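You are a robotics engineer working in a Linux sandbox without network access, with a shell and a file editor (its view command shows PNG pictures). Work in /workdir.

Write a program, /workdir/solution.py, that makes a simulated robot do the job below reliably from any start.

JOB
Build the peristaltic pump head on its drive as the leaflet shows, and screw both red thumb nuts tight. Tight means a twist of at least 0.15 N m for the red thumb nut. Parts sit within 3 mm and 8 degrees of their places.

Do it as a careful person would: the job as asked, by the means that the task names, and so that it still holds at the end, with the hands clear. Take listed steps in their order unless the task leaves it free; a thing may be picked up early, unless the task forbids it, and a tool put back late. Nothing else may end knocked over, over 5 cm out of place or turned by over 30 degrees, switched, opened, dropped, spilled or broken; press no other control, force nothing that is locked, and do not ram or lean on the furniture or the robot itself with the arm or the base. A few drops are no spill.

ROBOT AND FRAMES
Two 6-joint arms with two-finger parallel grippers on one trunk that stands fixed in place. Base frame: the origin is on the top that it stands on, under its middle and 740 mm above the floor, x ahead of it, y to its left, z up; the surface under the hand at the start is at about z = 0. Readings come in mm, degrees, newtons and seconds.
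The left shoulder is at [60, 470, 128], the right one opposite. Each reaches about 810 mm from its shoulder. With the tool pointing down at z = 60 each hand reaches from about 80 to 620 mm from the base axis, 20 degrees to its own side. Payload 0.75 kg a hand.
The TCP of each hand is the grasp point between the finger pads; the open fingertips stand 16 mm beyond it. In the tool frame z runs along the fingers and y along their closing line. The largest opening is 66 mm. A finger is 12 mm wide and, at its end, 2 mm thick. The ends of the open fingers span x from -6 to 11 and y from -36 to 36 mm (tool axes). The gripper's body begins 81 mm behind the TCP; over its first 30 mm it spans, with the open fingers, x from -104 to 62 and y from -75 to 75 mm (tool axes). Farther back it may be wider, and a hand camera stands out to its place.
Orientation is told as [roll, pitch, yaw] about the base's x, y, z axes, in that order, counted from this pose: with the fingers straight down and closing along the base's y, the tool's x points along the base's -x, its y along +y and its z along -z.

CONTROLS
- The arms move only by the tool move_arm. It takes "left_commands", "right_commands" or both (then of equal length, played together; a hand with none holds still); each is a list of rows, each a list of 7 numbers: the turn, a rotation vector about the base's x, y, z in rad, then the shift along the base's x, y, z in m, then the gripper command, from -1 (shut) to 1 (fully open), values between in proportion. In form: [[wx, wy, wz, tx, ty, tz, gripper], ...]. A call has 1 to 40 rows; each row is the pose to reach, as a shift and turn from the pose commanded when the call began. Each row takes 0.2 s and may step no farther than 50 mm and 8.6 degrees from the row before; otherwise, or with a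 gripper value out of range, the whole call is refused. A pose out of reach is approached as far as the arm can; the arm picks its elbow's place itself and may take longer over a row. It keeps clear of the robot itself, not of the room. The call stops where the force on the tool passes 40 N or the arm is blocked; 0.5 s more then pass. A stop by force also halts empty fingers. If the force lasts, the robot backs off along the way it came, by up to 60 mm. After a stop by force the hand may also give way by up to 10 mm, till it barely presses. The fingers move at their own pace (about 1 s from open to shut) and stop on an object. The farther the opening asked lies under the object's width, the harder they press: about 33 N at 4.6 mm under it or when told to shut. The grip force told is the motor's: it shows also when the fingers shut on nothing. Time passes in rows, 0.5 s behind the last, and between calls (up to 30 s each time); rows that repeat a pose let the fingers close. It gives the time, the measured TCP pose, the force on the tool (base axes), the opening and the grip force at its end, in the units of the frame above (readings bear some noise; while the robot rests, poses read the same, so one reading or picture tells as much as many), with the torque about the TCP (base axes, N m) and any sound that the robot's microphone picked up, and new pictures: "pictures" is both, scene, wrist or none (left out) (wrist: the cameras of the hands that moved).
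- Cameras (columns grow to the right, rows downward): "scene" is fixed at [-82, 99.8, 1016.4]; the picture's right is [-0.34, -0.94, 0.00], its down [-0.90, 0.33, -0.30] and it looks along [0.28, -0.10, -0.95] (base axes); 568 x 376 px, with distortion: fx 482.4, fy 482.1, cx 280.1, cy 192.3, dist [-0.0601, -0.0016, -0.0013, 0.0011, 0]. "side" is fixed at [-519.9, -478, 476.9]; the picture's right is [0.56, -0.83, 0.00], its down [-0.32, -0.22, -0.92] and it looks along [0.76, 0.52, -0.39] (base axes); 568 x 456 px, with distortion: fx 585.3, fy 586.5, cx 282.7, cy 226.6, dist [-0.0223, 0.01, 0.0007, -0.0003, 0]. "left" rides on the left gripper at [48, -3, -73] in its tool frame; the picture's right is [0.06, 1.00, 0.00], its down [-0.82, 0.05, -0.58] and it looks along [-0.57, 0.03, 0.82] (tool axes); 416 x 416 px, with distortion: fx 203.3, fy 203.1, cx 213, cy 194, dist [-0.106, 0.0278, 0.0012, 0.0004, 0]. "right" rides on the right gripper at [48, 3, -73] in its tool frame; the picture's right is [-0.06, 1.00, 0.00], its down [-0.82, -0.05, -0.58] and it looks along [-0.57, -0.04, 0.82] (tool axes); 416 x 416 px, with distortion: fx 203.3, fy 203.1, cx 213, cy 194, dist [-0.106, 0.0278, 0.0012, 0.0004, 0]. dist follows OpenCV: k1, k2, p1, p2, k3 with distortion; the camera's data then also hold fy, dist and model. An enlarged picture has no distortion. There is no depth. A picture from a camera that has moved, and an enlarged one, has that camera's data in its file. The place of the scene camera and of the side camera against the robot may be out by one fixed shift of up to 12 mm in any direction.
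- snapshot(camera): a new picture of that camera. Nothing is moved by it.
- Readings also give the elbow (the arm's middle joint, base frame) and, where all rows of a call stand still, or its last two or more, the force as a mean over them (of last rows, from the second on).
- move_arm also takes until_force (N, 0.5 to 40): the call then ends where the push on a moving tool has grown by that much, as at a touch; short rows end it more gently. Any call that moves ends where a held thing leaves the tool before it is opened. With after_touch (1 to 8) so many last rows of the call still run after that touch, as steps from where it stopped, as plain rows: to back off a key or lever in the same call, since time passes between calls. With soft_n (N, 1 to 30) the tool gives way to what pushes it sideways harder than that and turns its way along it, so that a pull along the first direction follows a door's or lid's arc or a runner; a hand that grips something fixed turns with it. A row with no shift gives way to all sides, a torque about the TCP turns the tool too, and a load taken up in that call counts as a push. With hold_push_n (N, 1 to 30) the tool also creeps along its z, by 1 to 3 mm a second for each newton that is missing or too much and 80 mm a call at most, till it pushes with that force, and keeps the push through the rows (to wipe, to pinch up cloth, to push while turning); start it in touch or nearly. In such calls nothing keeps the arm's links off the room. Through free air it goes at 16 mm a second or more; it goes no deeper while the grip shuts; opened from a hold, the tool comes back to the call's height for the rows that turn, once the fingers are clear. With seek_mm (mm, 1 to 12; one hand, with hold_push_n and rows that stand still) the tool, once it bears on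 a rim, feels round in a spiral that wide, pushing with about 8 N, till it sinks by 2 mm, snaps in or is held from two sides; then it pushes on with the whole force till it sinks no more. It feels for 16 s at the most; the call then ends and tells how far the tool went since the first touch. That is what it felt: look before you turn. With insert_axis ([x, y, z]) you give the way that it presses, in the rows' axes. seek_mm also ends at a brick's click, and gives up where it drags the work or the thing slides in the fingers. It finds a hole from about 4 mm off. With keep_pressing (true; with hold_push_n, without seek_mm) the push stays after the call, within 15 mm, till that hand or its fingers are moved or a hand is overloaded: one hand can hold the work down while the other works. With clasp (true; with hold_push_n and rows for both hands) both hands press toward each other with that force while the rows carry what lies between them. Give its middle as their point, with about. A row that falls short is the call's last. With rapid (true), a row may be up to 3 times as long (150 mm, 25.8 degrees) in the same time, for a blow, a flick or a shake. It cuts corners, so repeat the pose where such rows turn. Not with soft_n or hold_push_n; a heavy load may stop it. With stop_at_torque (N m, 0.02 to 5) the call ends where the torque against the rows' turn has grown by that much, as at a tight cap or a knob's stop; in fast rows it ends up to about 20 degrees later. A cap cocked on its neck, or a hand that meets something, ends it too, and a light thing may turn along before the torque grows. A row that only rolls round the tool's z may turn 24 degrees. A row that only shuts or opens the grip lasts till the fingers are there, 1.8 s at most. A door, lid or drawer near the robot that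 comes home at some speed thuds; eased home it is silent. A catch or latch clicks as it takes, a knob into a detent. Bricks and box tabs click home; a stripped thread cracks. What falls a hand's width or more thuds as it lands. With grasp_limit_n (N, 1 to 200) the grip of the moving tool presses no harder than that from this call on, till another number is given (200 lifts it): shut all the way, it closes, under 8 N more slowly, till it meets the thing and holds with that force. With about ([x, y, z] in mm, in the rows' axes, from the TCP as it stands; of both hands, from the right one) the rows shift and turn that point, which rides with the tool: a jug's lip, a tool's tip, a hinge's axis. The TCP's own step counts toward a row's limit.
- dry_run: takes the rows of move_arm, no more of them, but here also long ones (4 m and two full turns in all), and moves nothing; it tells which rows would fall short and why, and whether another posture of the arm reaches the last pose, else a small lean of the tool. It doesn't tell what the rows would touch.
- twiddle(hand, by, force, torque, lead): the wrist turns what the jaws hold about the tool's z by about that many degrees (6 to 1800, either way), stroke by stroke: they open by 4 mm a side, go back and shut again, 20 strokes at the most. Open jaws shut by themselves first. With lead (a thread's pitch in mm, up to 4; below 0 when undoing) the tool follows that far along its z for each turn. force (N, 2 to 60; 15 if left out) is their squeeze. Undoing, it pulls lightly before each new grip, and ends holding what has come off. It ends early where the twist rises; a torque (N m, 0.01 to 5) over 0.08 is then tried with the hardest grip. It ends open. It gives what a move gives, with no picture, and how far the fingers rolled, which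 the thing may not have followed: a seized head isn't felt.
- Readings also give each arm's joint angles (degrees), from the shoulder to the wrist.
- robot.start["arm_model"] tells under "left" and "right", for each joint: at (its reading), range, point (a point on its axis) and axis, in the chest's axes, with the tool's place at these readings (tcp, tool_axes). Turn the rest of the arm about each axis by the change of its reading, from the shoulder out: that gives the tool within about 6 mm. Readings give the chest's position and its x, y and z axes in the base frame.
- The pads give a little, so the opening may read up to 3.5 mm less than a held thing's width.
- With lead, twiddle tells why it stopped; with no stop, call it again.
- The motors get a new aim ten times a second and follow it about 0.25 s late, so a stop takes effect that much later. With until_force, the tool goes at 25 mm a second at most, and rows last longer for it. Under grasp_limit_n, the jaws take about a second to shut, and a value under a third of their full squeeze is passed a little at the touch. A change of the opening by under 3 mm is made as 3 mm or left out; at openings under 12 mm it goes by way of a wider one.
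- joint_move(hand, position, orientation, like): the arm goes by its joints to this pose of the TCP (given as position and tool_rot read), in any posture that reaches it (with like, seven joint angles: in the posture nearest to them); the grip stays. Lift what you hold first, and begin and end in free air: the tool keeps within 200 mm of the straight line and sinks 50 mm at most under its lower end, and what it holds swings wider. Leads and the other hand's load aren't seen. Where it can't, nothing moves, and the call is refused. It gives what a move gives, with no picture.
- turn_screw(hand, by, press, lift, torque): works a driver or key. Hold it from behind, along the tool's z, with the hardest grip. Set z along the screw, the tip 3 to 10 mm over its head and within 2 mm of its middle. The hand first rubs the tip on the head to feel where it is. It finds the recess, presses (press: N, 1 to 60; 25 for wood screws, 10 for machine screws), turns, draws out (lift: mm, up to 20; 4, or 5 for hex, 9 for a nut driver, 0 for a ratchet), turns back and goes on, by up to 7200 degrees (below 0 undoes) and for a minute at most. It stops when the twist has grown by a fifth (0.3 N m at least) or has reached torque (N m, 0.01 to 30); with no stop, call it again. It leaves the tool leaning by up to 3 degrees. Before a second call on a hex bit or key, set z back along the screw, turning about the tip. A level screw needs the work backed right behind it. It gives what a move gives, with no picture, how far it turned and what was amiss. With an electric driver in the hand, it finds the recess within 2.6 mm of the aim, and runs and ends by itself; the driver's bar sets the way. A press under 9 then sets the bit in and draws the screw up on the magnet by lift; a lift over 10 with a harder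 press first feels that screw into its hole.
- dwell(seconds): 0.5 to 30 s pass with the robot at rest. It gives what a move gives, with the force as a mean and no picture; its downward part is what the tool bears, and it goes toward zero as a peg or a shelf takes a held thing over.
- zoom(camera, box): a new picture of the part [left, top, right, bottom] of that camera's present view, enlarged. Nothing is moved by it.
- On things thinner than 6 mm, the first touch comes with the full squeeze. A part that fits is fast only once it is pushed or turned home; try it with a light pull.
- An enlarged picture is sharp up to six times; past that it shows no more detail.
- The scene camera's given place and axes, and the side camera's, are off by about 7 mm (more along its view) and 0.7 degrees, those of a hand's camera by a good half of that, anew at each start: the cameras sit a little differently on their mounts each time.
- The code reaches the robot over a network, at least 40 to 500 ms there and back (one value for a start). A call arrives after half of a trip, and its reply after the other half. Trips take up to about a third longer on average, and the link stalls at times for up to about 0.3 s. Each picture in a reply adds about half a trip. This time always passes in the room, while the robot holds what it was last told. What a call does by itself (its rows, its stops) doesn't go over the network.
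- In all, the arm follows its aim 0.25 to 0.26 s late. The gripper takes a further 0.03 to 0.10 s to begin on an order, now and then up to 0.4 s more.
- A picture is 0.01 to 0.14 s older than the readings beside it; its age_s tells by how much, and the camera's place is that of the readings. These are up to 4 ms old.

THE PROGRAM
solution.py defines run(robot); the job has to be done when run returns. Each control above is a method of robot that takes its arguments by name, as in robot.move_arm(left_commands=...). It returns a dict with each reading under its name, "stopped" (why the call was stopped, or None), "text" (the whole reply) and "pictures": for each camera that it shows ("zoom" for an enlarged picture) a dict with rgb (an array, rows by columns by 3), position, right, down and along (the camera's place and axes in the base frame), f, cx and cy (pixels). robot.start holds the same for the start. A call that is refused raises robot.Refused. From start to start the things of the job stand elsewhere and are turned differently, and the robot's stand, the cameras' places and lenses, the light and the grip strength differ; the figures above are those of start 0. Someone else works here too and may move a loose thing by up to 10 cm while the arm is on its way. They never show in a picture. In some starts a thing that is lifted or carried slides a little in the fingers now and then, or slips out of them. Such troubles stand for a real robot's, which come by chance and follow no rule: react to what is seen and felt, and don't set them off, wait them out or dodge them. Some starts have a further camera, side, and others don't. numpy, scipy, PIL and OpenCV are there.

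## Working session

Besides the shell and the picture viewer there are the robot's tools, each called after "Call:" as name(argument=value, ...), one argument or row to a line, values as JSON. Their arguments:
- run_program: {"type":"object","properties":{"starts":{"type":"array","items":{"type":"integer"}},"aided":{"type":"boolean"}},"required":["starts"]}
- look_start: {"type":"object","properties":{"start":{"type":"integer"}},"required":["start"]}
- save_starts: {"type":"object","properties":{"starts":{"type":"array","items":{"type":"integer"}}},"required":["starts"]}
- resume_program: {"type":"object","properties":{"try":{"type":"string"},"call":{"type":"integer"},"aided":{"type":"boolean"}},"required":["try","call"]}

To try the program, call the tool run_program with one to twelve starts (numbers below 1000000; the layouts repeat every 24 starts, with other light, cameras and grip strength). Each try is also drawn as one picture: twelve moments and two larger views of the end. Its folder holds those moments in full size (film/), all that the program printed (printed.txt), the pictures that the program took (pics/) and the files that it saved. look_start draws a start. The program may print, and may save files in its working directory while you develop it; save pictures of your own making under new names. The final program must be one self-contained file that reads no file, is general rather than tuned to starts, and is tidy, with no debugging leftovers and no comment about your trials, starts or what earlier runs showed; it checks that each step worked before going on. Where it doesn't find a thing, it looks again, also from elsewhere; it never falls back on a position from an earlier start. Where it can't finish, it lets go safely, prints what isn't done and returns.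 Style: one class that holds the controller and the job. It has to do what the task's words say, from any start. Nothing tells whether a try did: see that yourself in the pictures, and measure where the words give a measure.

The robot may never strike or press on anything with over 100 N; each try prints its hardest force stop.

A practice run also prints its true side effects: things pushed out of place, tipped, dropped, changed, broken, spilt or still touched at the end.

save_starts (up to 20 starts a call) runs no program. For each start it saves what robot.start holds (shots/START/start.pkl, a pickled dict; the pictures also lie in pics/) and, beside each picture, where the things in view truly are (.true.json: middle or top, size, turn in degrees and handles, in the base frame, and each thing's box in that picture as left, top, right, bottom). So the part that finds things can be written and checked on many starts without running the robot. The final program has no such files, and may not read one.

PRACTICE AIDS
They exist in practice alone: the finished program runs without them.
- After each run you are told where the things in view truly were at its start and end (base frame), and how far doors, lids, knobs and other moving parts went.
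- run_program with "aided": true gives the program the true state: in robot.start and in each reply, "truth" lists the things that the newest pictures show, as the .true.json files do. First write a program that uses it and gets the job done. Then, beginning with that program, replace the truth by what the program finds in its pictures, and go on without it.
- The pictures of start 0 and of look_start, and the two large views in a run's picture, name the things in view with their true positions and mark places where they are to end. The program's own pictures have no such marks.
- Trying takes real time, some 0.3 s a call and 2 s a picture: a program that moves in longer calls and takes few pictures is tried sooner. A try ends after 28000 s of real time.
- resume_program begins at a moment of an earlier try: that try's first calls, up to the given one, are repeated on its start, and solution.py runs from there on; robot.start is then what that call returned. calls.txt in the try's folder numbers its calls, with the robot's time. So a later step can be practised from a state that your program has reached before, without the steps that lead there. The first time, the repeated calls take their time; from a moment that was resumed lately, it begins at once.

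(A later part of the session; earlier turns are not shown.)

```bash
cd /workdir && sed -n 1560,2004p solution.py
```

```text
        self.take_stock(views)

    def refresh(self, thing, view, doubt):
        """Bring the place of a thing up to date, if a wide view shows it near where it was."""
        reach = thing.doubt + 6
        fit = fit_shape(thing.shape, thing.pose, view, (reach, reach / 2, 2.6, 2.0), (reach, reach, 1.5, 0.3, 0.3, 3),
                        self.screens(thing))
        if fit.share > LIKELY and fit.count > 20:
            thing.pose, thing.doubt = fit.pose, doubt
        elif thing.kind in COLOUR and filled(view, thing.kind, thing.pose, "table") > 0.75:
            self.forget(thing)

    def take_stock(self, views, floor=0.0):
        """Note the loose parts that these views show on the table, or at a higher level, and that aren't known yet."""
        held = [arm.load for arm in self.arms if arm.load]
        if not any(thing.kind == "cassette" for thing in self.things + self.mounted + held):
            agreement, pose = best_match(chart(views, "dark", floor + 24, self.screens()), cassette_stencil, 100)
            if agreement > LIKELY:
                self.note("cassette", raised(pose, floor))
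        for colour in filter(self.wanted, ("blue", "red", "light")):
            patches = [(view, pixel) for view in views for pixel in blobs(view, colour, floor)]
            for view, pixel in sorted(patches, key=lambda patch: rays(*patch)[0, 2]):
                place, screens = on_level(view, [pixel], floor + PATCHES[colour][0]), self.screens(*self.loose(*COLOUR))
                twins = [thing for thing in self.things if COLOUR.get(thing.kind) == colour
                         and np.linalg.norm(middle_of(thing) - place) < thing.shape.radius + 2 * thing.doubt]
                if not twins and floor_under(place[0], self.things) > floor - 4 \
                        and not screened(place, view.pose[:3, 3], screens + view.screens[2:])[0]:
                    fit = recognise(view, self.wanted(colour), pixel, screens, floor)
                    least = SURE if colour == "light" and floor else LIKELY
                    if fit and fit.share > least and not self.is_mounted(fit.kind, fit.pose):
                        self.note(fit.kind, fit.pose)

    def review(self, arm, point, *spared):
        """Bring what lies round a point up to date."""
        view = self.look(arm)
        for thing in self.others(*spared, *self.mounted):
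            if thing.shape.edges and thing is not self.drive \
                    and distance(thing.shape.solids, carry(inverse(thing.pose), point)) < 70:
                self.refresh(thing, view, 1.5)
        self.take_stock([view])

    def examine(self, arm, part):
        """Look at a loose part from close by and bring its pose up to date; forget it if it isn't there."""
        view = self.zoom(arm, middle_of(part), part.shape.radius + 14 + 3 * part.doubt)
        screens = [(thing.shape, thing.pose, 0.5) for thing in self.others(part) if not thing.loose]
        upright = tilt_of(part.pose) < 5
        guess = levelled(part.pose, 0.0) if upright else part.pose
        spread = (8, 8, 4, 1.5, 1.5, 8) if upright else (8, 8, 4, 6, 6, 8)
        spins = (0, 6, -6) if part.kind == "cassette" else (0,)
        guesses = [frame(None, shift) @ guess @ frame(about_z(spin))
                   for shift in (2 + part.doubt) * AROUND for spin in spins]
        fit = best_fit(part.kind, guesses, view, 5 + 0.6 * part.doubt, spread, screens)
        kinds = self.wanted(COLOUR.get(part.kind))
        least = SURE if len(kinds) == 1 else 0.88
        if kinds and not (upright and fit.share > least and filled(view, part.kind, fit.pose) > 0.6):
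            floor = floor_under(middle_of(part), self.things)
            near = [pixel for pixel in blobs(view, COLOUR[part.kind], floor)
                    if np.linalg.norm(on_level(view, [pixel], middle_of(part)[2]) - middle_of(part)) < 35]
            other = recognise(view, kinds, near[0], screens, floor) if near else None
            if other and other.merit > merit(fit):
                fit, part.kind, part.shape = other, other.kind, SHAPES[other.kind]
        if part.kind == "nut":
            fit = either_way_up(fit, view, screens)
        if fit.share < LIKELY or self.is_mounted(part.kind, fit.pose):
            self.phantoms.append(middle_of(part))
            self.forget(part)
            return False
        part.pose, part.doubt = likewise(part, fit.pose), 0.0
        return True

    def find(self, kind):
        """The likeliest loose part of a kind; if none is known, the hands go looking for one."""
        def known():
            return [part for part in self.loose(kind) if part.strikes < 6]

        if not known() and kind in self.last_seen:
            self.take_stock([self.look(self.face(self.last_seen.pop(kind) * [1, 1, 0], 240))])
        for part in self.loose(*self.wanted(COLOUR.get(kind))):
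            if not known() and part.doubt:
                self.examine(self.face(middle_of(part), 90), part)
        for lookouts, height in ((LOOKOUTS[:2], 300), (LOOKOUTS[2:], 240)):
            for arm in sorted(self.arms, key=lambda arm: arm is not self.at_work):
                for x, y, yaw in lookouts:
                    if not known():
                        self.go_over(arm, (x, y * arm.side), height, yaw * arm.side)
                        self.take_stock([self.look(arm)])
        for height, thing in product((170, 250), self.others()):
            if not known() and (thing is self.drive or thing.kind == "rest"):
                view = self.zoom(self.face(middle_of(thing), height), middle_of(thing), 110)
                for floor in TOPS:
                    self.take_stock([view], floor)
        if not known():
            raise LookupError("no %s is to be seen that a hand can take" % kind)
        return min(known(), key=lambda part: (part.strikes // 2, part.pose[2, 3] < DECK / 2, tilt_of(part.pose) > 45,
                                              np.linalg.norm(middle_of(part) - middle_of(self.drive))))

    def check_load(self, arm):
        """See how the held part sits in the fingers."""
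        part = arm.load
        view = self.zoom(arm, carry(true_pose(arm) @ part.in_tool, part.shape.middle), part.shape.radius + 10)
        view.pose, view.screens = arm.mount, [(finger, np.eye(4), margin) for finger, _, margin in view.screens[:2]]
        fit = fit_held(part, view)
        if fit.share > LIKELY:
            part.in_tool = fit.pose

    def move_drive(self, pose):
        shift = pose @ inverse(self.drive.pose)
        for thing in [self.drive, *self.mounted]:
            thing.pose = shift @ thing.pose

    def check_base(self, arm, base):
        """See where the drive, with all that is on it, is from here; and the rotor, if that is the base."""
        view = self.zoom(arm, carry(self.drive.pose, [0, 14, DECK]), 90)
        fit = fit_near(self.drive.shape, levelled(self.drive.pose, DECK), view, (5, 2.5, 1, 0.6),
                       (3, 3, 1.5, 0.6, 0.6, 2), self.screens(self.drive))
        if fit.share < 0.42:
            arm = self.face(self.drive.pose[:3, 3], 270)
            seen = self.sight_drive(arm, self.look(arm))
            if seen:
                self.move_drive(true_pose(arm) @ seen.in_tool)
            raise RuntimeError("the drive had to be looked for anew")
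        self.move_drive(fit.pose)
        if base is not self.drive:
            fit = fit_shape(base.shape, base.pose, self.zoom(arm, middle_of(base), 42), (2, 1, 0.6),
                            (1, 1, 0.5, 0.5, 0.5, 2), self.screens(base))
            if fit.share > LIKELY and fit.count > 60:
                base.pose = fit.pose

    # -------- handling parts

    def stages(self, part, seats):
        """Places on the table for a part on its way to one of the seats, each with the cost of going on from there."""
        def costed(place, goals, square=False):
            way = best_transfer(self.arms, new_thing(part.kind, place), goals, self.others(part), square)
            return DETOUR + way.cost, place

        stages = [costed(lying_at(part.shape, about_z(yaw), spot), seats, part.kind == "nut")
                  for spot in free_spots(self.table, part.shape.radius, self.arms, self.others(part))
                  for yaw in range(0, SYMMETRY[part.kind], 30)]
        if part.kind in ("roller", "nut") and tilt_of(part.pose) > 45:
            on_side = turn([0, -np.pi / 2, 0])
            stages += [costed(lying_at(part.shape, about_z(yaw) @ on_side, place[:3, 3]), [(cost, place)])
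                       for cost, place in stages[7:] for yaw in range(0, 360, 30)]
        return stages

    def way_for(self, part, seats):
        """The best way to take a part, straight to one of the seats or by way of the table; None if there is none."""
        way = best_transfer(self.arms, part, seats, self.others(part), part.kind == "nut")
        if way.cost > EASY:
            way = min(way, best_transfer(self.arms, part, self.stages(part, seats), self.others(part)),
                      key=lambda way: way.cost)
        return way if way.cost < np.inf else None

    def fetch(self, kind, seats):
        """Take one step toward having a part of this kind in a hand."""
        part = self.find(kind)
        way = self.way_for(part, seats) if not part.doubt or tilt_of(part.pose) < 5 else None
        if way:
            self.take(part, way)
        elif part.doubt:
            arm = self.face(middle_of(part), 90)
            if self.examine(arm, part):
                self.review(arm, middle_of(part), part)
        else:
            part.strikes += 3

    def take(self, part, way):
        """Pick a part up, unless a close look shows that it has to be done otherwise."""
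        arm, grip, part.pose = way.arm, way.grip, way.pose
        expected, kind = part.pose @ grip.tool, part.kind
        self.approach(arm, expected, backed_off(expected, STANDOFF), grip.opening)
        found = self.examine(arm, part)
        if not found:
            arm.barred.append(expected)
        self.review(arm, middle_of(part), part)
        tool = part.pose @ grip.tool
        change = gap(expected, tool)
        if not found or part.kind != kind or np.linalg.norm(change[:3]) > 18 or np.linalg.norm(change[3:]) > 0.25 \
                or hold_cost(arm, part, part.pose, tool, grip.opening, self.others(part)) > max(way.cost, EASY):
            return
        if not self.may_go(arm, [backed_off(tool, length) for length in (24, 12, 0, -2)]):
            arm.barred.append(tool)
            return
        self.settle(arm, backed_off(tool, 24), 1.0)
        if self.press_on(arm, tool, 14) < 2.5:
            self.settle(arm, tool, 1.5)
            in_tool = inverse(true_pose(arm)) @ part.pose
            self.set_jaws(arm, 0.0)
            if abs(arm.opening + 1.5 - grip.width) < 3:
                in_tool[1, 3] -= carry(in_tool @ grip.tool, [0, 0, 10])[1]
                part.in_tool, part.width, part.opening = in_tool, grip.width, grip.opening
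                for either in self.arms:
                    either.barred.clear()
                arm.load, part.arm, self.things = part, arm, self.others(part)
                self.slide(arm, raised(tool, STANDOFF if lowest(part.shape, part.pose) > DECK else 30))
                self.check_load(arm)
                return
            self.set_jaws(arm, grip.opening)
        arm.barred.append(tool)
        part.doubt, part.strikes = 3.0, part.strikes + 1
        self.slide(arm, backed_off(tool, STANDOFF))

    def let_go(self, arm, lift=STANDOFF):
        part, arm.load = arm.load, None
        part.pose, part.doubt = true_pose(arm) @ part.in_tool, 2.0
        self.things.append(part)
        self.set_jaws(arm, part.opening)
        self.slide(arm, raised(true_pose(arm), lift), hold=2)
        return part

    def set_down(self, arm, seats=()):
        """Put the held part on the table, on its way to the seats; just above it, if the fingers would touch first."""
        part = arm.load
        stages = self.stages(part, seats)
        stages += [(100 + 10 * drop + min(cost, 40), raised(place, drop))
                   for cost, place in stages for drop in (5, 10, 20)]
        put = best_put(arm, part, part.in_tool, part.opening, stages, self.things)
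        if put.cost == np.inf:
            raise LookupError("no place to set the %s down" % part.kind)
        goal = put.pose @ inverse(part.in_tool)
        self.approach(arm, goal, raised(goal, STANDOFF))
        self.check_load(arm)
        goal = put.pose @ inverse(part.in_tool)
        self.settle(arm, raised(goal, 12), 2.0)
        if self.press_on(arm, raised(goal, -12), 10) > 22:
            arm.barred.append(goal)
            self.slide(arm, raised(goal, STANDOFF))
        else:
            self.let_go(arm)

    def line_up(self, arm, base, seat, height):
        """Hold the part at a height above its seat on the base, by sight; give the tool's pose for the seat."""
        part, goal = arm.load, None
        for _ in range(3):
            self.check_load(arm)
            self.check_base(arm, base)
            spin, step = yaw_of(inverse(base.pose @ seat) @ true_pose(arm) @ part.in_tool), SYMMETRY[part.kind]
            spin = spin if step < 90 else spin - wrap(spin, step)
            last, goal = goal, base.pose @ seat @ frame(about_z(spin)) @ inverse(part.in_tool)
            self.settle(arm, raised(goal, height), 0.6, holes_of(part))
            if last is not None and np.abs(carry(goal, holes_of(part)) - carry(last, holes_of(part))).max() < 1.0:
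                break
        return goal

    def insert(self, arm, goal):
        """Lower the held part over its pins, lining it up before each entry; tell whether it is all but home."""
        entries = ENTRIES[arm.load.kind]
        for entry, following in zip(entries, [*entries[1:], -4.0]):
            self.settle(arm, raised(goal, entry + 3), 0.7, holes_of(arm.load))
            for height in (entry - 6, following + 3):
                above = self.press_on(arm, raised(goal, height), 18)
                if above > 3.0:
                    return height + above < min(6.0, entries[-1] - 4)
        return True

    def seated(self, arm, part, seat, entry):
        """See where a part has come to rest after it was let go; tell whether that is its seat, or a nut's thread."""
        view = self.zoom(arm, carry(seat, part.shape.middle), part.shape.radius + 14)
        step, spin = SYMMETRY[part.kind], yaw_of(inverse(seat) @ part.pose)
        seat, screens = seat @ frame(about_z(spin - wrap(spin, step))), self.screens(part)
        fit = max((fit_shape(part.shape, raised(seat, height), view, (3, 2, 1, 0.6), (2, 2, 3, 2, 2, 3), screens)
                   for height in np.arange(0, entry + 6, 5)), key=merit)
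        if fit.share < LIKELY:
            return False
        part.pose, part.doubt = fit.pose, 0.0
        miss = gap(seat, fit.pose)
        aside, above, tipped = (3.5, entry + 2.0, 0.15) if part.kind == "nut" and entry else (2.0, 2.0, 0.06)
        return np.linalg.norm(miss[:2]) < aside and miss[2] < above and np.linalg.norm(miss[3:5]) < tipped

    def start_nut(self, arm, goal, entry):
        """Set the held nut on its thread and give it a first turn; tell whether it went on."""
        self.settle(arm, raised(goal, entry + 3), 0.6, holes_of(arm.load))
        if self.press_on(arm, raised(goal, entry - 6), 12) > 3.5:
            return False
        self.roll(arm, sweep(arm, arm.opening, self.others(self.drive, *self.mounted))[1], 1.0, stop_at_torque=0.2)
        return True

    def mount(self, arm, base, seats):
        """Put the held part on one of the seats, or else on the table."""
        part, places = arm.load, places_of(base, seats)
        put = best_put(arm, part, part.in_tool, part.opening, places, self.things)
        if put.cost < EASY and (part.kind != "nut" or (tilt_of(part.in_tool) > 174 and abs(part.in_tool[0, 3]) < 3.5)):
            seat = next(seat for seat, (_, place) in zip(seats, places) if place is put.place)
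            goal, entry = put.pose @ inverse(part.in_tool), entry_of(part.kind, seat)
            self.approach(arm, goal, raised(goal, entry + 14))
            for _ in range(4):
                goal = self.line_up(arm, base, seat, entry + 4)
                if self.start_nut(arm, goal, entry) if part.kind == "nut" else self.insert(arm, goal):
                    self.released = self.let_go(arm, 12.0 if part.kind == "nut" else STANDOFF)
                    return
                self.slide(arm, raised(goal, entry + 8), 6.0)
        self.set_down(arm, places)

    def inspect(self, arm, part, base, seats):
        """Tell whether the part that has left the hand is on one of the seats, looking from elsewhere if need be."""
        def aside(seat):
            return np.linalg.norm((base.pose @ seat - part.pose)[:2, 3])

        part.seat = min(seats, key=aside)
        for attempt in range(3 if aside(part.seat) < 25 else 0):
            if attempt == 2:
                self.go_over(arm, part.pose[:3, 3], SHAFT_TOP + 60, heading_of(true_pose(arm)) + 60)
            if attempt:
                self.check_base(arm, base)
            if self.seated(arm, part, base.pose @ part.seat, entry_of(part.kind, part.seat)):
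                return True
        if part.doubt:
            self.forget(part)
        return False

    def accept(self, part):
        """Count a part as a piece of the drive from now on."""
        part.loose = False
        self.mounted.append(part)
        if "drive with " + part.kind in SHAPES:
            self.things, self.drive.kind = self.others(*self.mounted), "drive with " + part.kind
            self.drive.shape = SHAPES[self.drive.kind]

    def fit_part(self, kind):
        """Fit one part of a kind, starting over after each setback."""
        base = self.mounted[0] if kind in ("roller", "plate") else self.drive
        taken = [tuple(part.seat[:3, 3]) for part in self.mounted if part.kind == kind]
        seats = [frame(None, offset) for offset in SEATS[kind] if offset not in taken]
        for _ in range(40):
            try:
                if self.released:
                    part = self.released
                    on_seat, self.released = self.inspect(self.at_work, part, base, seats), None
                    if on_seat:
                        return self.accept(part)
                elif self.at_work and self.at_work.load:
                    self.mount(self.at_work, base, seats)
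                else:
                    self.fetch(kind, places_of(base, seats))
            except RuntimeError as setback:
                print(setback)
        raise LookupError("the %s doesn't go on" % kind)

    # -------- tightening the nuts

    def grip_nut(self, arm, nut, roll):
        """Turn the open hand back to a roll of its wrist, and take the nut anew where it is seen."""
        tips = true_pose(arm)[2, 3] - FINGERTIP - nut.pose[2, 3]
        self.roll(arm, roll, min(tips - 7.0, -1.0), stop_at_torque=0.5)
        fit = fit_near(nut.shape, nut.pose, self.zoom(arm, middle_of(nut), 26), (4, 2, 1, 0.6), (2, 2, 1, 0.5, 0.5, 3))
        if fit.share < LIKELY:
            raise RuntimeError("the nut isn't made out on its thread")
        nut.pose = frame(None, fit.pose[:3, 3])
        tool = tool_pose(nut.pose[:3, 3] + (FINGERTIP + 4.5) * UP, heading_of(true_pose(arm)))
        self.settle(arm, tool @ frame(None, (-1.2, 0, 0)), 0.9)
        self.set_jaws(arm, 0.0)
        if abs(arm.opening + 1.5 - nut.width) > 3:
            raise RuntimeError("the fingers have missed the nut")

    def stroke(self, arm, nut, last, level):
        """Turn the gripped nut on, by small steps near the level of its seat, till it is tight or the pads slip.

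        Give the twists with which it has resisted.
        """
        resisted, step, width, anchor = [], 10.0, arm.opening, true_pose(arm)
        while roll_of(arm) < last - 4 and len(resisted) < 9 and not is_tight(resisted):
            start, long = roll_of(arm), step > 40
            if long:
                self.roll(arm, min(start + step, last), 1.0, stop_at_torque=0.2)
            else:
                self.roll(arm, min(start + step, last))
            nut.pose[2, 3] = max(nut.pose[2, 3] - PITCH * (roll_of(arm) - start) / 360, level)
            twist = arm.twist - np.median(nut.idle)
            strayed = arm.opening < width - 1.1 or (not long and np.linalg.norm(gap(anchor, true_pose(arm))[:2]) > 2.4)
            if resisted or strayed or twist > 0.085:
                resisted.append(twist)
                step = 6.0
                if strayed or (len(resisted) > 2 and twist < 0.65 * max(resisted)):
                    break
            else:
                nut.idle.append(arm.twist)
                step, anchor = max(22.0, 360 * (nut.pose[2, 3] - level - 1.0) / PITCH), true_pose(arm)
        return resisted

    def run_down(self, arm, nut, level):
        """Screw a nut down stroke by stroke till it resists; give the twists with which it does."""
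        low, high = sweep(arm, nut.opening, self.others(self.drive, *self.mounted))
        for _ in range(4 + int(15 * 360 / max(high - low, 40))):
            self.grip_nut(arm, nut, low)
            resisted = self.stroke(arm, nut, high, level)
            self.set_jaws(arm, nut.opening)
            if resisted:
                return resisted
        raise RuntimeError("the nut turns without getting tight")

    def tighten(self, nut):
        """Screw a nut that sits on its thread tight, and see that it is down on its seat."""
        arm, twists, nut.idle = nut.arm, [], [0.04]
        for _ in range(20):
            try:
                self.slide(arm, raised(true_pose(arm), max(0.0, nut.pose[2, 3] + 40 - true_pose(arm)[2, 3])))
                above = next(within_reach(arm, nut.pose[:3, 3] + 42 * UP, heading_of(true_pose(arm))))
                self.travel(arm, above, nut.opening)
                self.check_base(arm, self.drive)
                seat = self.drive.pose @ nut.seat
                nut.pose[:2, 3] = seat[:2, 3]
                if is_tight(twists) and self.seated(arm, nut, seat, 0.0):
                    return
                twists += self.run_down(arm, nut, seat[2, 3])
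            except RuntimeError as setback:
                print(setback)
                if arm.opening > nut.width / 2:
                    self.set_jaws(arm, nut.opening)
        raise LookupError("a nut isn't known to be tight on its seat")

    # -------- the job

    def build(self):
        if self.table is None:
            self.survey()
        while self.done < len(ORDER):
            self.fit_part(ORDER[self.done])
            if ORDER[self.done] == "nut":
                self.tighten(self.mounted[-1])
            self.done += 1
            self.things = self.others(*self.loose(*set(ORDER) - set(ORDER[self.done:])))

    def withdraw(self, arm):
        """Put down what the hand still holds, and take it away from the work."""
        if arm.load:
            self.set_down(arm)
        if not arm.load:
            self.park(arm)

    def work(self):
        """Do the job; whatever ends it, leave the hands empty and clear."""
        try:
            self.build()
        except Exception as trouble:
            print("Gave up: %s. Not done: %s." % (trouble, ", ".join(ORDER[self.done:])))
        for _ in range(3):
            try:
                if self.at_work:
                    self.withdraw(self.at_work)
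            except Exception as trouble:
                print(trouble)


def run(robot):
    PumpBuilder(robot).work()
```

```bash
cd /workdir && cp solution.py backup/solution_clean_ctx13.py && md5sum solution.py
```

```text
419ab0060165b4fcc62ba0aef3ecdfc6  solution.py
```

Call:
run_program(
  starts=[408,409,410,411,412,413,414,415,416,417,418,419],
)

```text
start 408: the program ran to its end; ended at 671 s after 518 calls; force stops 0; side effects: none; picture: runs/056_start408/film.png
truly, at the start (base frame, mm): pump drive middle [170.0, 34.0, 58.0], turned 133.0 degrees; rotor middle [100.0, -216.0, 16.0], turned -48.0 degrees; rotor plate middle [183.0, -220.0, 22.0], turned -82.0 degrees; roller middle [9.0, -228.0, 10.0], turned 84.0 degrees; roller middle [322.0, -139.0, 10.0], turned -126.0 degrees; roller middle [207.0, -308.0, 10.0], turned 178.0 degrees; roller middle [26.0, -78.0, 10.0], turned 92.0 degrees; tube cassette middle [273.0, 300.0, 13.0], turned -115.0 degrees; red thumb nut middle [10.0, 186.0, 7.0], turned 55.0 degrees; red thumb nut middle [252.0, 199.0, 7.0], turned -87.0 degrees; pump head leaflet middle [491.0, 84.0, 133.0], turned -96.0 degrees; rotor rest middle [177.0, -176.0, 9.0], turned -82.0 degrees
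truly, at the end (base frame, mm): pump drive middle [170.0, 34.0, 58.0], turned 133.0 degrees; rotor middle [180.0, 44.0, 85.0], turned -45.0 degrees; rotor plate middle [180.0, 44.0, 99.0], turned -45.0 degrees; roller middle [195.0, 58.0, 85.0], turned 25.0 degrees; roller middle [165.0, 29.0, 85.0], turned -125.0 degrees; roller middle [165.0, 59.0, 85.0], turned -96.0 degrees; roller middle [195.0, 29.0, 85.0], turned 106.0 degrees; tube cassette middle [170.0, 34.0, 79.0], turned 133.0 degrees; red thumb nut middle [133.0, 0.0, 99.0], turned 33.0 degrees; red thumb nut middle [180.0, 43.0, 110.0], turned -164.0 degrees; rotor rest middle [177.0, -176.0, 9.0], turned -82.0 degrees

start 409: the program ran to its end; ended at 760 s after 462 calls; force stops 0; side effects: none; picture: runs/056_start409/film.png
truly, at the start (base frame, mm): pump drive middle [247.0, -5.0, 58.0], turned 26.0 degrees; rotor middle [215.0, -365.0, 16.0], turned -124.0 degrees; rotor plate middle [202.0, -268.0, 22.0], turned -90.0 degrees; roller middle [90.0, -323.0, 10.0], turned 140.0 degrees; roller middle [283.0, -145.0, 10.0], turned -154.0 degrees; roller middle [116.0, -174.0, 10.0], turned -144.0 degrees; roller middle [94.0, 42.0, 10.0], turned 89.0 degrees; tube cassette middle [259.0, 295.0, 13.0], turned 41.0 degrees; red thumb nut middle [181.0, 175.0, 7.0], turned 104.0 degrees; red thumb nut middle [28.0, 210.0, 7.0], turned -43.0 degrees; pump head leaflet middle [505.0, 72.0, 133.0], turned -90.0 degrees; rotor rest middle [201.0, -224.0, 9.0], turned -90.0 degrees
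truly, at the end (base frame, mm): pump drive middle [246.0, -5.0, 58.0], turned 26.0 degrees; rotor middle [253.0, -17.0, 85.0], turned 24.0 degrees; rotor plate middle [253.0, -17.0, 99.0], turned -156.0 degrees; roller middle [261.0, -36.0, 85.0], turned 0.0 degrees; roller middle [234.0, -26.0, 85.0], turned -143.0 degrees; roller middle [244.0, 2.0, 85.0], turned -74.0 degrees; roller middle [272.0, -9.0, 85.0], turned 54.0 degrees; tube cassette middle [246.0, -6.0, 79.0], turned 26.0 degrees; red thumb nut middle [225.0, 40.0, 99.0], turned 108.0 degrees; red thumb nut middle [252.0, -18.0, 110.0], turned -94.0 degrees; rotor rest middle [201.0, -224.0, 9.0], turned -90.0 degrees

start 410: the program ran to its end; ended at 807 s after 597 calls; force stops 0; side effects: none; picture: runs/056_start410/film.png
truly, at the start (base frame, mm): pump drive middle [149.0, -66.0, 58.0], turned 94.0 degrees; rotor middle [2.0, 128.0, 16.0], turned 111.0 degrees; rotor plate middle [236.0, 229.0, 22.0], turned 93.0 degrees; roller middle [280.0, -106.0, 10.0], turned -178.0 degrees; roller middle [127.0, 70.0, 10.0], turned 13.0 degrees; roller middle [86.0, 260.0, 10.0], turned 160.0 degrees; roller middle [198.0, 353.0, 10.0], turned -91.0 degrees; tube cassette middle [30.0, -284.0, 13.0], turned 116.0 degrees; red thumb nut middle [318.0, -155.0, 7.0], turned -72.0 degrees; red thumb nut middle [210.0, -340.0, 7.0], turned 115.0 degrees; rotor rest middle [238.0, 186.0, 9.0], turned 93.0 degrees
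truly, at the end (base frame, mm): pump drive middle [149.0, -67.0, 58.0], turned 94.0 degrees; rotor middle [163.0, -66.0, 85.0], turned 4.0 degrees; rotor plate middle [163.0, -66.0, 99.0], turned -86.0 degrees; roller middle [142.0, -67.0, 85.0], turned 32.0 degrees; roller middle [164.0, -87.0, 85.0], turned 122.0 degrees; roller middle [162.0, -45.0, 85.0], turned 179.0 degrees; roller middle [184.0, -65.0, 85.0], turned -58.0 degrees; tube cassette middle [149.0, -67.0, 79.0], turned 94.0 degrees; red thumb nut middle [99.0, -70.0, 99.0], turned -34.0 degrees; red thumb nut middle [163.0, -66.0, 110.0], turned -104.0 degrees; rotor rest middle [238.0, 186.0, 9.0], turned 93.0 degrees

start 411: the program ran to its end; ended at 802 s after 559 calls; force stops 0; side effects: none; picture: runs/056_start411/film.png
truly, at the start (base frame, mm): pump drive middle [190.0, -8.0, 58.0], turned -91.0 degrees; rotor middle [-39.0, -278.0, 16.0], turned -98.0 degrees; rotor plate middle [204.0, -237.0, 22.0], turned -105.0 degrees; roller middle [-82.0, -62.0, 10.0], turned 116.0 degrees; roller middle [119.0, -237.0, 10.0], turned -113.0 degrees; roller middle [16.0, -77.0, 10.0], turned 163.0 degrees; roller middle [98.0, -279.0, 10.0], turned -123.0 degrees; tube cassette middle [147.0, 216.0, 13.0], turned 133.0 degrees; red thumb nut middle [78.0, -2.0, 7.0], turned -156.0 degrees; red thumb nut middle [-54.0, 141.0, 7.0], turned 25.0 degrees; rotor rest middle [215.0, -195.0, 9.0], turned -105.0 degrees; pump head leaflet middle [451.0, -56.0, 133.0], turned -86.0 degrees
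truly, at the end (base frame, mm): pump drive middle [189.0, -9.0, 58.0], turned -91.0 degrees; rotor middle [175.0, -8.0, 85.0], turned 179.0 degrees; rotor plate middle [176.0, -8.0, 99.0], turned -1.0 degrees; roller middle [154.0, -8.0, 85.0], turned 119.0 degrees; roller middle [175.0, 13.0, 85.0], turned -154.0 degrees; tube cassette middle [189.0, -9.0, 79.0], turned -91.0 degrees; red thumb nut middle [175.0, -9.0, 110.0], turned -82.0 degrees; red thumb nut middle [239.0, -9.0, 99.0], turned -174.0 degrees; rotor rest middle [215.0, -195.0, 9.0], turned -105.0 degrees; pump head leaflet middle [451.0, -56.0, 133.0], turned -86.0 degrees

start 412: the program ran to its end; ended at 1046 s after 605 calls; force stops 0; side effects: none; picture: runs/056_start412/film.png
truly, at the start (base frame, mm): pump drive middle [276.0, 93.0, 58.0], turned 1.0 degrees; rotor middle [122.0, -23.0, 24.0], turned -95.0 degrees; rotor plate middle [285.0, -185.0, 22.0], turned -69.0 degrees; roller middle [65.0, -89.0, 10.0], turned 81.0 degrees; roller middle [74.0, -284.0, 10.0], turned 18.0 degrees; roller middle [48.0, -230.0, 10.0], turned -175.0 degrees; roller middle [216.0, -317.0, 10.0], turned 16.0 degrees; tube cassette middle [53.0, 228.0, 13.0], turned 22.0 degrees; red thumb nut middle [158.0, 194.0, 7.0], turned 145.0 degrees; red thumb nut middle [153.0, -18.0, 7.0], turned -81.0 degrees; pump head leaflet middle [476.0, -40.0, 133.0], turned -89.0 degrees; rotor rest middle [269.0, -144.0, 9.0], turned -69.0 degrees
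truly, at the end (base frame, mm): pump drive middle [275.0, 94.0, 58.0], turned 2.0 degrees; rotor middle [276.0, 80.0, 85.0], turned -89.0 degrees; rotor plate middle [276.0, 80.0, 99.0], turned -89.0 degrees; roller middle [296.0, 80.0, 85.0], turned -84.0 degrees; roller middle [275.0, 101.0, 85.0], turned -41.0 degrees; roller middle [276.0, 59.0, 85.0], turned 176.0 degrees; roller middle [255.0, 80.0, 85.0], turned -160.0 degrees; tube cassette middle [275.0, 94.0, 79.0], turned 2.0 degrees; red thumb nut middle [273.0, 144.0, 99.0], turned 179.0 degrees; red thumb nut middle [276.0, 80.0, 110.0], turned -116.0 degrees; rotor rest middle [269.0, -144.0, 9.0], turned -69.0 degrees

start 413: the program ran to its end; ended at 810 s after 546 calls; force stops 0; side effects: none; picture: runs/056_start413/film.png
truly, at the start (base frame, mm): pump drive middle [196.0, 77.0, 58.0], turned 177.0 degrees; rotor middle [1.0, -192.0, 16.0], turned 23.0 degrees; rotor plate middle [287.0, -247.0, 22.0], turned -85.0 degrees; roller middle [-20.0, 192.0, 10.0], turned 155.0 degrees; roller middle [71.0, 173.0, 10.0], turned -21.0 degrees; roller middle [188.0, -277.0, 10.0], turned -111.0 degrees; roller middle [268.0, -55.0, 10.0], turned -142.0 degrees; tube cassette middle [134.0, 273.0, 13.0], turned 16.0 degrees; red thumb nut middle [-2.0, 337.0, 7.0], turned -153.0 degrees; red thumb nut middle [6.0, 142.0, 7.0], turned 68.0 degrees; pump head leaflet middle [497.0, 19.0, 133.0], turned -92.0 degrees; rotor rest middle [283.0, -204.0, 9.0], turned -85.0 degrees
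truly, at the end (base frame, mm): pump drive middle [196.0, 77.0, 58.0], turned 177.0 degrees; rotor middle [196.0, 91.0, 85.0], turned -5.0 degrees; rotor plate middle [196.0, 91.0, 99.0], turned 175.0 degrees; roller middle [198.0, 112.0, 85.0], turned -148.0 degrees; roller middle [217.0, 89.0, 85.0], turned -59.0 degrees; roller middle [176.0, 93.0, 85.0], turned 34.0 degrees; roller middle [195.0, 70.0, 85.0], turned -101.0 degrees; tube cassette middle [195.0, 77.0, 79.0], turned 177.0 degrees; red thumb nut middle [197.0, 91.0, 110.0], turned -139.0 degrees; red thumb nut middle [193.0, 27.0, 99.0], turned -35.0 degrees; rotor rest middle [283.0, -204.0, 9.0], turned -85.0 degrees

start 414: the program ran to its end; ended at 877 s after 533 calls; force stops 0; side effects: none; picture: runs/056_start414/film.png
truly, at the start (base frame, mm): pump drive middle [267.0, 118.0, 58.0], turned -4.0 degrees; rotor middle [15.0, -217.0, 16.0], turned -6.0 degrees; rotor plate middle [163.0, -254.0, 22.0], turned -93.0 degrees; roller middle [119.0, -15.0, 10.0], turned -84.0 degrees; roller middle [112.0, 145.0, 10.0], turned 178.0 degrees; roller middle [239.0, -95.0, 10.0], turned -169.0 degrees; roller middle [284.0, -31.0, 10.0], turned 40.0 degrees; tube cassette middle [133.0, 308.0, 13.0], turned 73.0 degrees; red thumb nut middle [20.0, 308.0, 7.0], turned -103.0 degrees; red thumb nut middle [53.0, 166.0, 7.0], turned -110.0 degrees; pump head leaflet middle [464.0, 8.0, 133.0], turned -90.0 degrees; rotor rest middle [165.0, -210.0, 9.0], turned -93.0 degrees
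truly, at the end (base frame, mm): pump drive middle [267.0, 118.0, 58.0], turned -4.0 degrees; rotor middle [266.0, 104.0, 85.0], turned -6.0 degrees; rotor plate middle [265.0, 104.0, 99.0], turned 84.0 degrees; roller middle [268.0, 125.0, 85.0], turned -140.0 degrees; roller middle [263.0, 83.0, 85.0], turned -52.0 degrees; roller middle [245.0, 106.0, 85.0], turned -14.0 degrees; tube cassette middle [267.0, 117.0, 79.0], turned -4.0 degrees; red thumb nut middle [266.0, 104.0, 110.0], turned 133.0 degrees; red thumb nut middle [271.0, 168.0, 99.0], turned -171.0 degrees; rotor rest middle [165.0, -210.0, 9.0], turned -93.0 degrees

start 415: the program ran to its end; ended at 770 s after 465 calls; force stops 0; side effects: none; picture: runs/056_start415/film.png
truly, at the start (base frame, mm): pump drive middle [194.0, 60.0, 58.0], turned -90.0 degrees; rotor middle [36.0, -147.0, 16.0], turned -16.0 degrees; rotor plate middle [200.0, -210.0, 22.0], turned -88.0 degrees; roller middle [131.0, -48.0, 10.0], turned 167.0 degrees; roller middle [117.0, -291.0, 10.0], turned 79.0 degrees; roller middle [285.0, -80.0, 10.0], turned -177.0 degrees; roller middle [253.0, -290.0, 10.0], turned -171.0 degrees; tube cassette middle [164.0, 275.0, 13.0], turned -136.0 degrees; red thumb nut middle [53.0, 310.0, 7.0], turned 111.0 degrees; red thumb nut middle [126.0, -85.0, 7.0], turned 79.0 degrees; pump head leaflet middle [442.0, -37.0, 133.0], turned -89.0 degrees; rotor rest middle [198.0, -166.0, 9.0], turned -88.0 degrees
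truly, at the end (base frame, mm): pump drive middle [195.0, 61.0, 58.0], turned -89.0 degrees; rotor middle [180.0, 61.0, 85.0], turned -89.0 degrees; rotor plate middle [181.0, 61.0, 99.0], turned -89.0 degrees; roller middle [181.0, 40.0, 85.0], turned 168.0 degrees; roller middle [201.0, 62.0, 85.0], turned 168.0 degrees; roller middle [180.0, 82.0, 85.0], turned 142.0 degrees; roller middle [160.0, 61.0, 85.0], turned -37.0 degrees; tube cassette middle [194.0, 61.0, 79.0], turned -90.0 degrees; red thumb nut middle [181.0, 61.0, 110.0], turned 110.0 degrees; red thumb nut middle [245.0, 62.0, 99.0], turned -54.0 degrees; rotor rest middle [198.0, -166.0, 9.0], turned -88.0 degrees

start 416: the program ran to its end; ended at 787 s after 508 calls; force stops 0; side effects: none; picture: runs/056_start416/film.png
truly, at the start (base frame, mm): pump drive middle [225.0, 49.0, 58.0], turned -9.0 degrees; rotor middle [129.0, -98.0, 25.0], turned 28.0 degrees; rotor plate middle [183.0, -194.0, 22.0], turned -84.0 degrees; roller middle [37.0, -108.0, 10.0], turned 14.0 degrees; roller middle [326.0, -281.0, 10.0], turned 90.0 degrees; roller middle [97.0, -318.0, 10.0], turned 171.0 degrees; roller middle [277.0, -243.0, 10.0], turned -168.0 degrees; tube cassette middle [105.0, 238.0, 13.0], turned -174.0 degrees; red thumb nut middle [20.0, 141.0, 7.0], turned 86.0 degrees; red thumb nut middle [191.0, 229.0, 7.0], turned -144.0 degrees; rotor rest middle [178.0, -151.0, 9.0], turned -84.0 degrees; pump head leaflet middle [425.0, 42.0, 133.0], turned -90.0 degrees
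truly, at the end (base frame, mm): pump drive middle [225.0, 49.0, 58.0], turned -9.0 degrees; rotor middle [222.0, 35.0, 85.0], turned 78.0 degrees; rotor plate middle [222.0, 36.0, 99.0], turned -12.0 degrees; roller middle [218.0, 15.0, 85.0], turned 16.0 degrees; roller middle [243.0, 31.0, 85.0], turned -26.0 degrees; roller middle [227.0, 55.0, 85.0], turned -19.0 degrees; roller middle [202.0, 40.0, 85.0], turned 36.0 degrees; tube cassette middle [225.0, 48.0, 79.0], turned -9.0 degrees; red thumb nut middle [222.0, 35.0, 110.0], turned 0.0 degrees; red thumb nut middle [232.0, 98.0, 99.0], turned 148.0 degrees; rotor rest middle [178.0, -151.0, 9.0], turned -84.0 degrees; pump head leaflet middle [425.0, 42.0, 133.0], turned -90.0 degrees

start 417: the program ran to its end; ended at 1418 s after 793 calls; force stops 0; side effects: none; picture: runs/056_start417/film.png
truly, at the start (base frame, mm): pump drive middle [214.0, 60.0, 58.0], turned 124.0 degrees; rotor middle [190.0, -161.0, 16.0], turned -4.0 degrees; rotor plate middle [274.0, -227.0, 22.0], turned -84.0 degrees; roller middle [92.0, -249.0, 10.0], turned 167.0 degrees; roller middle [238.0, -331.0, 10.0], turned -111.0 degrees; roller middle [85.0, -179.0, 10.0], turned -103.0 degrees; roller middle [131.0, -122.0, 10.0], turned -155.0 degrees; tube cassette middle [120.0, 270.0, 13.0], turned -82.0 degrees; red thumb nut middle [231.0, 291.0, 7.0], turned -58.0 degrees; red thumb nut middle [-9.0, 160.0, 7.0], turned 116.0 degrees; pump head leaflet middle [453.0, 100.0, 133.0], turned -85.0 degrees; rotor rest middle [269.0, -183.0, 9.0], turned -84.0 degrees
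truly, at the end (base frame, mm): pump drive middle [214.0, 60.0, 58.0], turned 124.0 degrees; rotor middle [225.0, 68.0, 85.0], turned -146.0 degrees; rotor plate middle [225.0, 69.0, 99.0], turned -56.0 degrees; roller middle [243.0, 80.0, 85.0], turned 127.0 degrees; roller middle [214.0, 86.0, 85.0], turned 28.0 degrees; roller middle [237.0, 51.0, 85.0], turned 112.0 degrees; roller middle [208.0, 57.0, 85.0], turned -127.0 degrees; tube cassette middle [214.0, 61.0, 79.0], turned 124.0 degrees; red thumb nut middle [172.0, 32.0, 99.0], turned 159.0 degrees; red thumb nut middle [225.0, 68.0, 110.0], turned 46.0 degrees; rotor rest middle [269.0, -183.0, 9.0], turned -84.0 degrees; pump head leaflet middle [453.0, 100.0, 133.0], turned -85.0 degrees

start 418: the program ran to its end; ended at 625 s after 479 calls; force stops 0; side effects: none; picture: runs/056_start418/film.png
truly, at the start (base frame, mm): pump drive middle [223.0, 10.0, 58.0], turned -103.0 degrees; rotor middle [251.0, -346.0, 25.0], turned 170.0 degrees; rotor plate middle [173.0, -223.0, 22.0], turned -90.0 degrees; roller middle [286.0, -349.0, 10.0], turned -43.0 degrees; roller middle [35.0, -267.0, 10.0], turned -26.0 degrees; roller middle [115.0, -325.0, 10.0], turned 44.0 degrees; roller middle [4.0, -105.0, 10.0], turned 86.0 degrees; tube cassette middle [100.0, 218.0, 13.0], turned 87.0 degrees; red thumb nut middle [250.0, 193.0, 7.0], turned 175.0 degrees; red thumb nut middle [6.0, 125.0, 7.0], turned -179.0 degrees; pump head leaflet middle [462.0, 25.0, 133.0], turned -100.0 degrees; rotor rest middle [173.0, -179.0, 9.0], turned -90.0 degrees
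truly, at the end (base frame, mm): pump drive middle [225.0, 13.0, 58.0], turned -101.0 degrees; rotor middle [211.0, 15.0, 85.0], turned -101.0 degrees; rotor plate middle [211.0, 16.0, 99.0], turned -101.0 degrees; roller middle [215.0, 36.0, 85.0], turned 20.0 degrees; roller middle [191.0, 19.0, 85.0], turned -6.0 degrees; roller middle [208.0, -5.0, 85.0], turned 48.0 degrees; roller middle [232.0, 11.0, 85.0], turned -167.0 degrees; tube cassette middle [225.0, 13.0, 79.0], turned -101.0 degrees; red thumb nut middle [274.0, 3.0, 99.0], turned -133.0 degrees; red thumb nut middle [212.0, 15.0, 110.0], turned -100.0 degrees; rotor rest middle [173.0, -179.0, 9.0], turned -90.0 degrees

start 419: the program ran to its end; ended at 803 s after 515 calls; force stops 0; side effects: none; picture: runs/056_start419/film.png
truly, at the start (base frame, mm): pump drive middle [190.0, 75.0, 58.0], turned 0.0 degrees; rotor middle [-17.0, -157.0, 16.0], turned 179.0 degrees; rotor plate middle [253.0, -218.0, 22.0], turned -103.0 degrees; roller middle [108.0, -148.0, 10.0], turned -52.0 degrees; roller middle [130.0, -55.0, 10.0], turned 82.0 degrees; roller middle [298.0, -324.0, 10.0], turned 179.0 degrees; roller middle [2.0, -253.0, 10.0], turned 94.0 degrees; tube cassette middle [99.0, 281.0, 13.0], turned -172.0 degrees; red thumb nut middle [188.0, 189.0, 7.0], turned 32.0 degrees; red thumb nut middle [297.0, 315.0, 7.0], turned -158.0 degrees; pump head leaflet middle [463.0, 137.0, 133.0], turned -89.0 degrees; rotor rest middle [263.0, -175.0, 9.0], turned -103.0 degrees
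truly, at the end (base frame, mm): pump drive middle [190.0, 75.0, 58.0], turned 1.0 degrees; rotor middle [191.0, 61.0, 85.0], turned 0.0 degrees; rotor plate middle [191.0, 61.0, 99.0], turned -90.0 degrees; roller middle [170.0, 61.0, 85.0], turned 98.0 degrees; roller middle [212.0, 61.0, 85.0], turned 159.0 degrees; roller middle [191.0, 82.0, 85.0], turned -121.0 degrees; roller middle [191.0, 40.0, 85.0], turned 37.0 degrees; tube cassette middle [191.0, 74.0, 79.0], turned 1.0 degrees; red thumb nut middle [190.0, 125.0, 99.0], turned 6.0 degrees; red thumb nut middle [190.0, 61.0, 110.0], turned 141.0 degrees; rotor rest middle [263.0, -175.0, 9.0], turned -103.0 degrees; pump head leaflet middle [463.0, 137.0, 133.0], turned -89.0 degrees
```

```bash
cd /workdir; for d in runs/056_start*; do echo "== $d: $(cat $d/printed.txt | head -10 | tr '\n' '|')"; done; ls runs/056_start417; head -5 runs/056_start417/calls.txt | cut -c1-300
```

```text
== runs/056_start408: 
== runs/056_start409: 
== runs/056_start410: 
== runs/056_start411: 
== runs/056_start412: 
== runs/056_start413: 
== runs/056_start414: 
== runs/056_start415: 
== runs/056_start416: 
== runs/056_start417: 
== runs/056_start418: 
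== runs/056_start419: 
calls.txt
film
film.png
pics
printed.txt
solution.py
1 0.3 s dry_run
2 3.8 s move_arm
3 4.2 s dry_run
4 7.6 s move_arm
5 8.1 s dry_run
```

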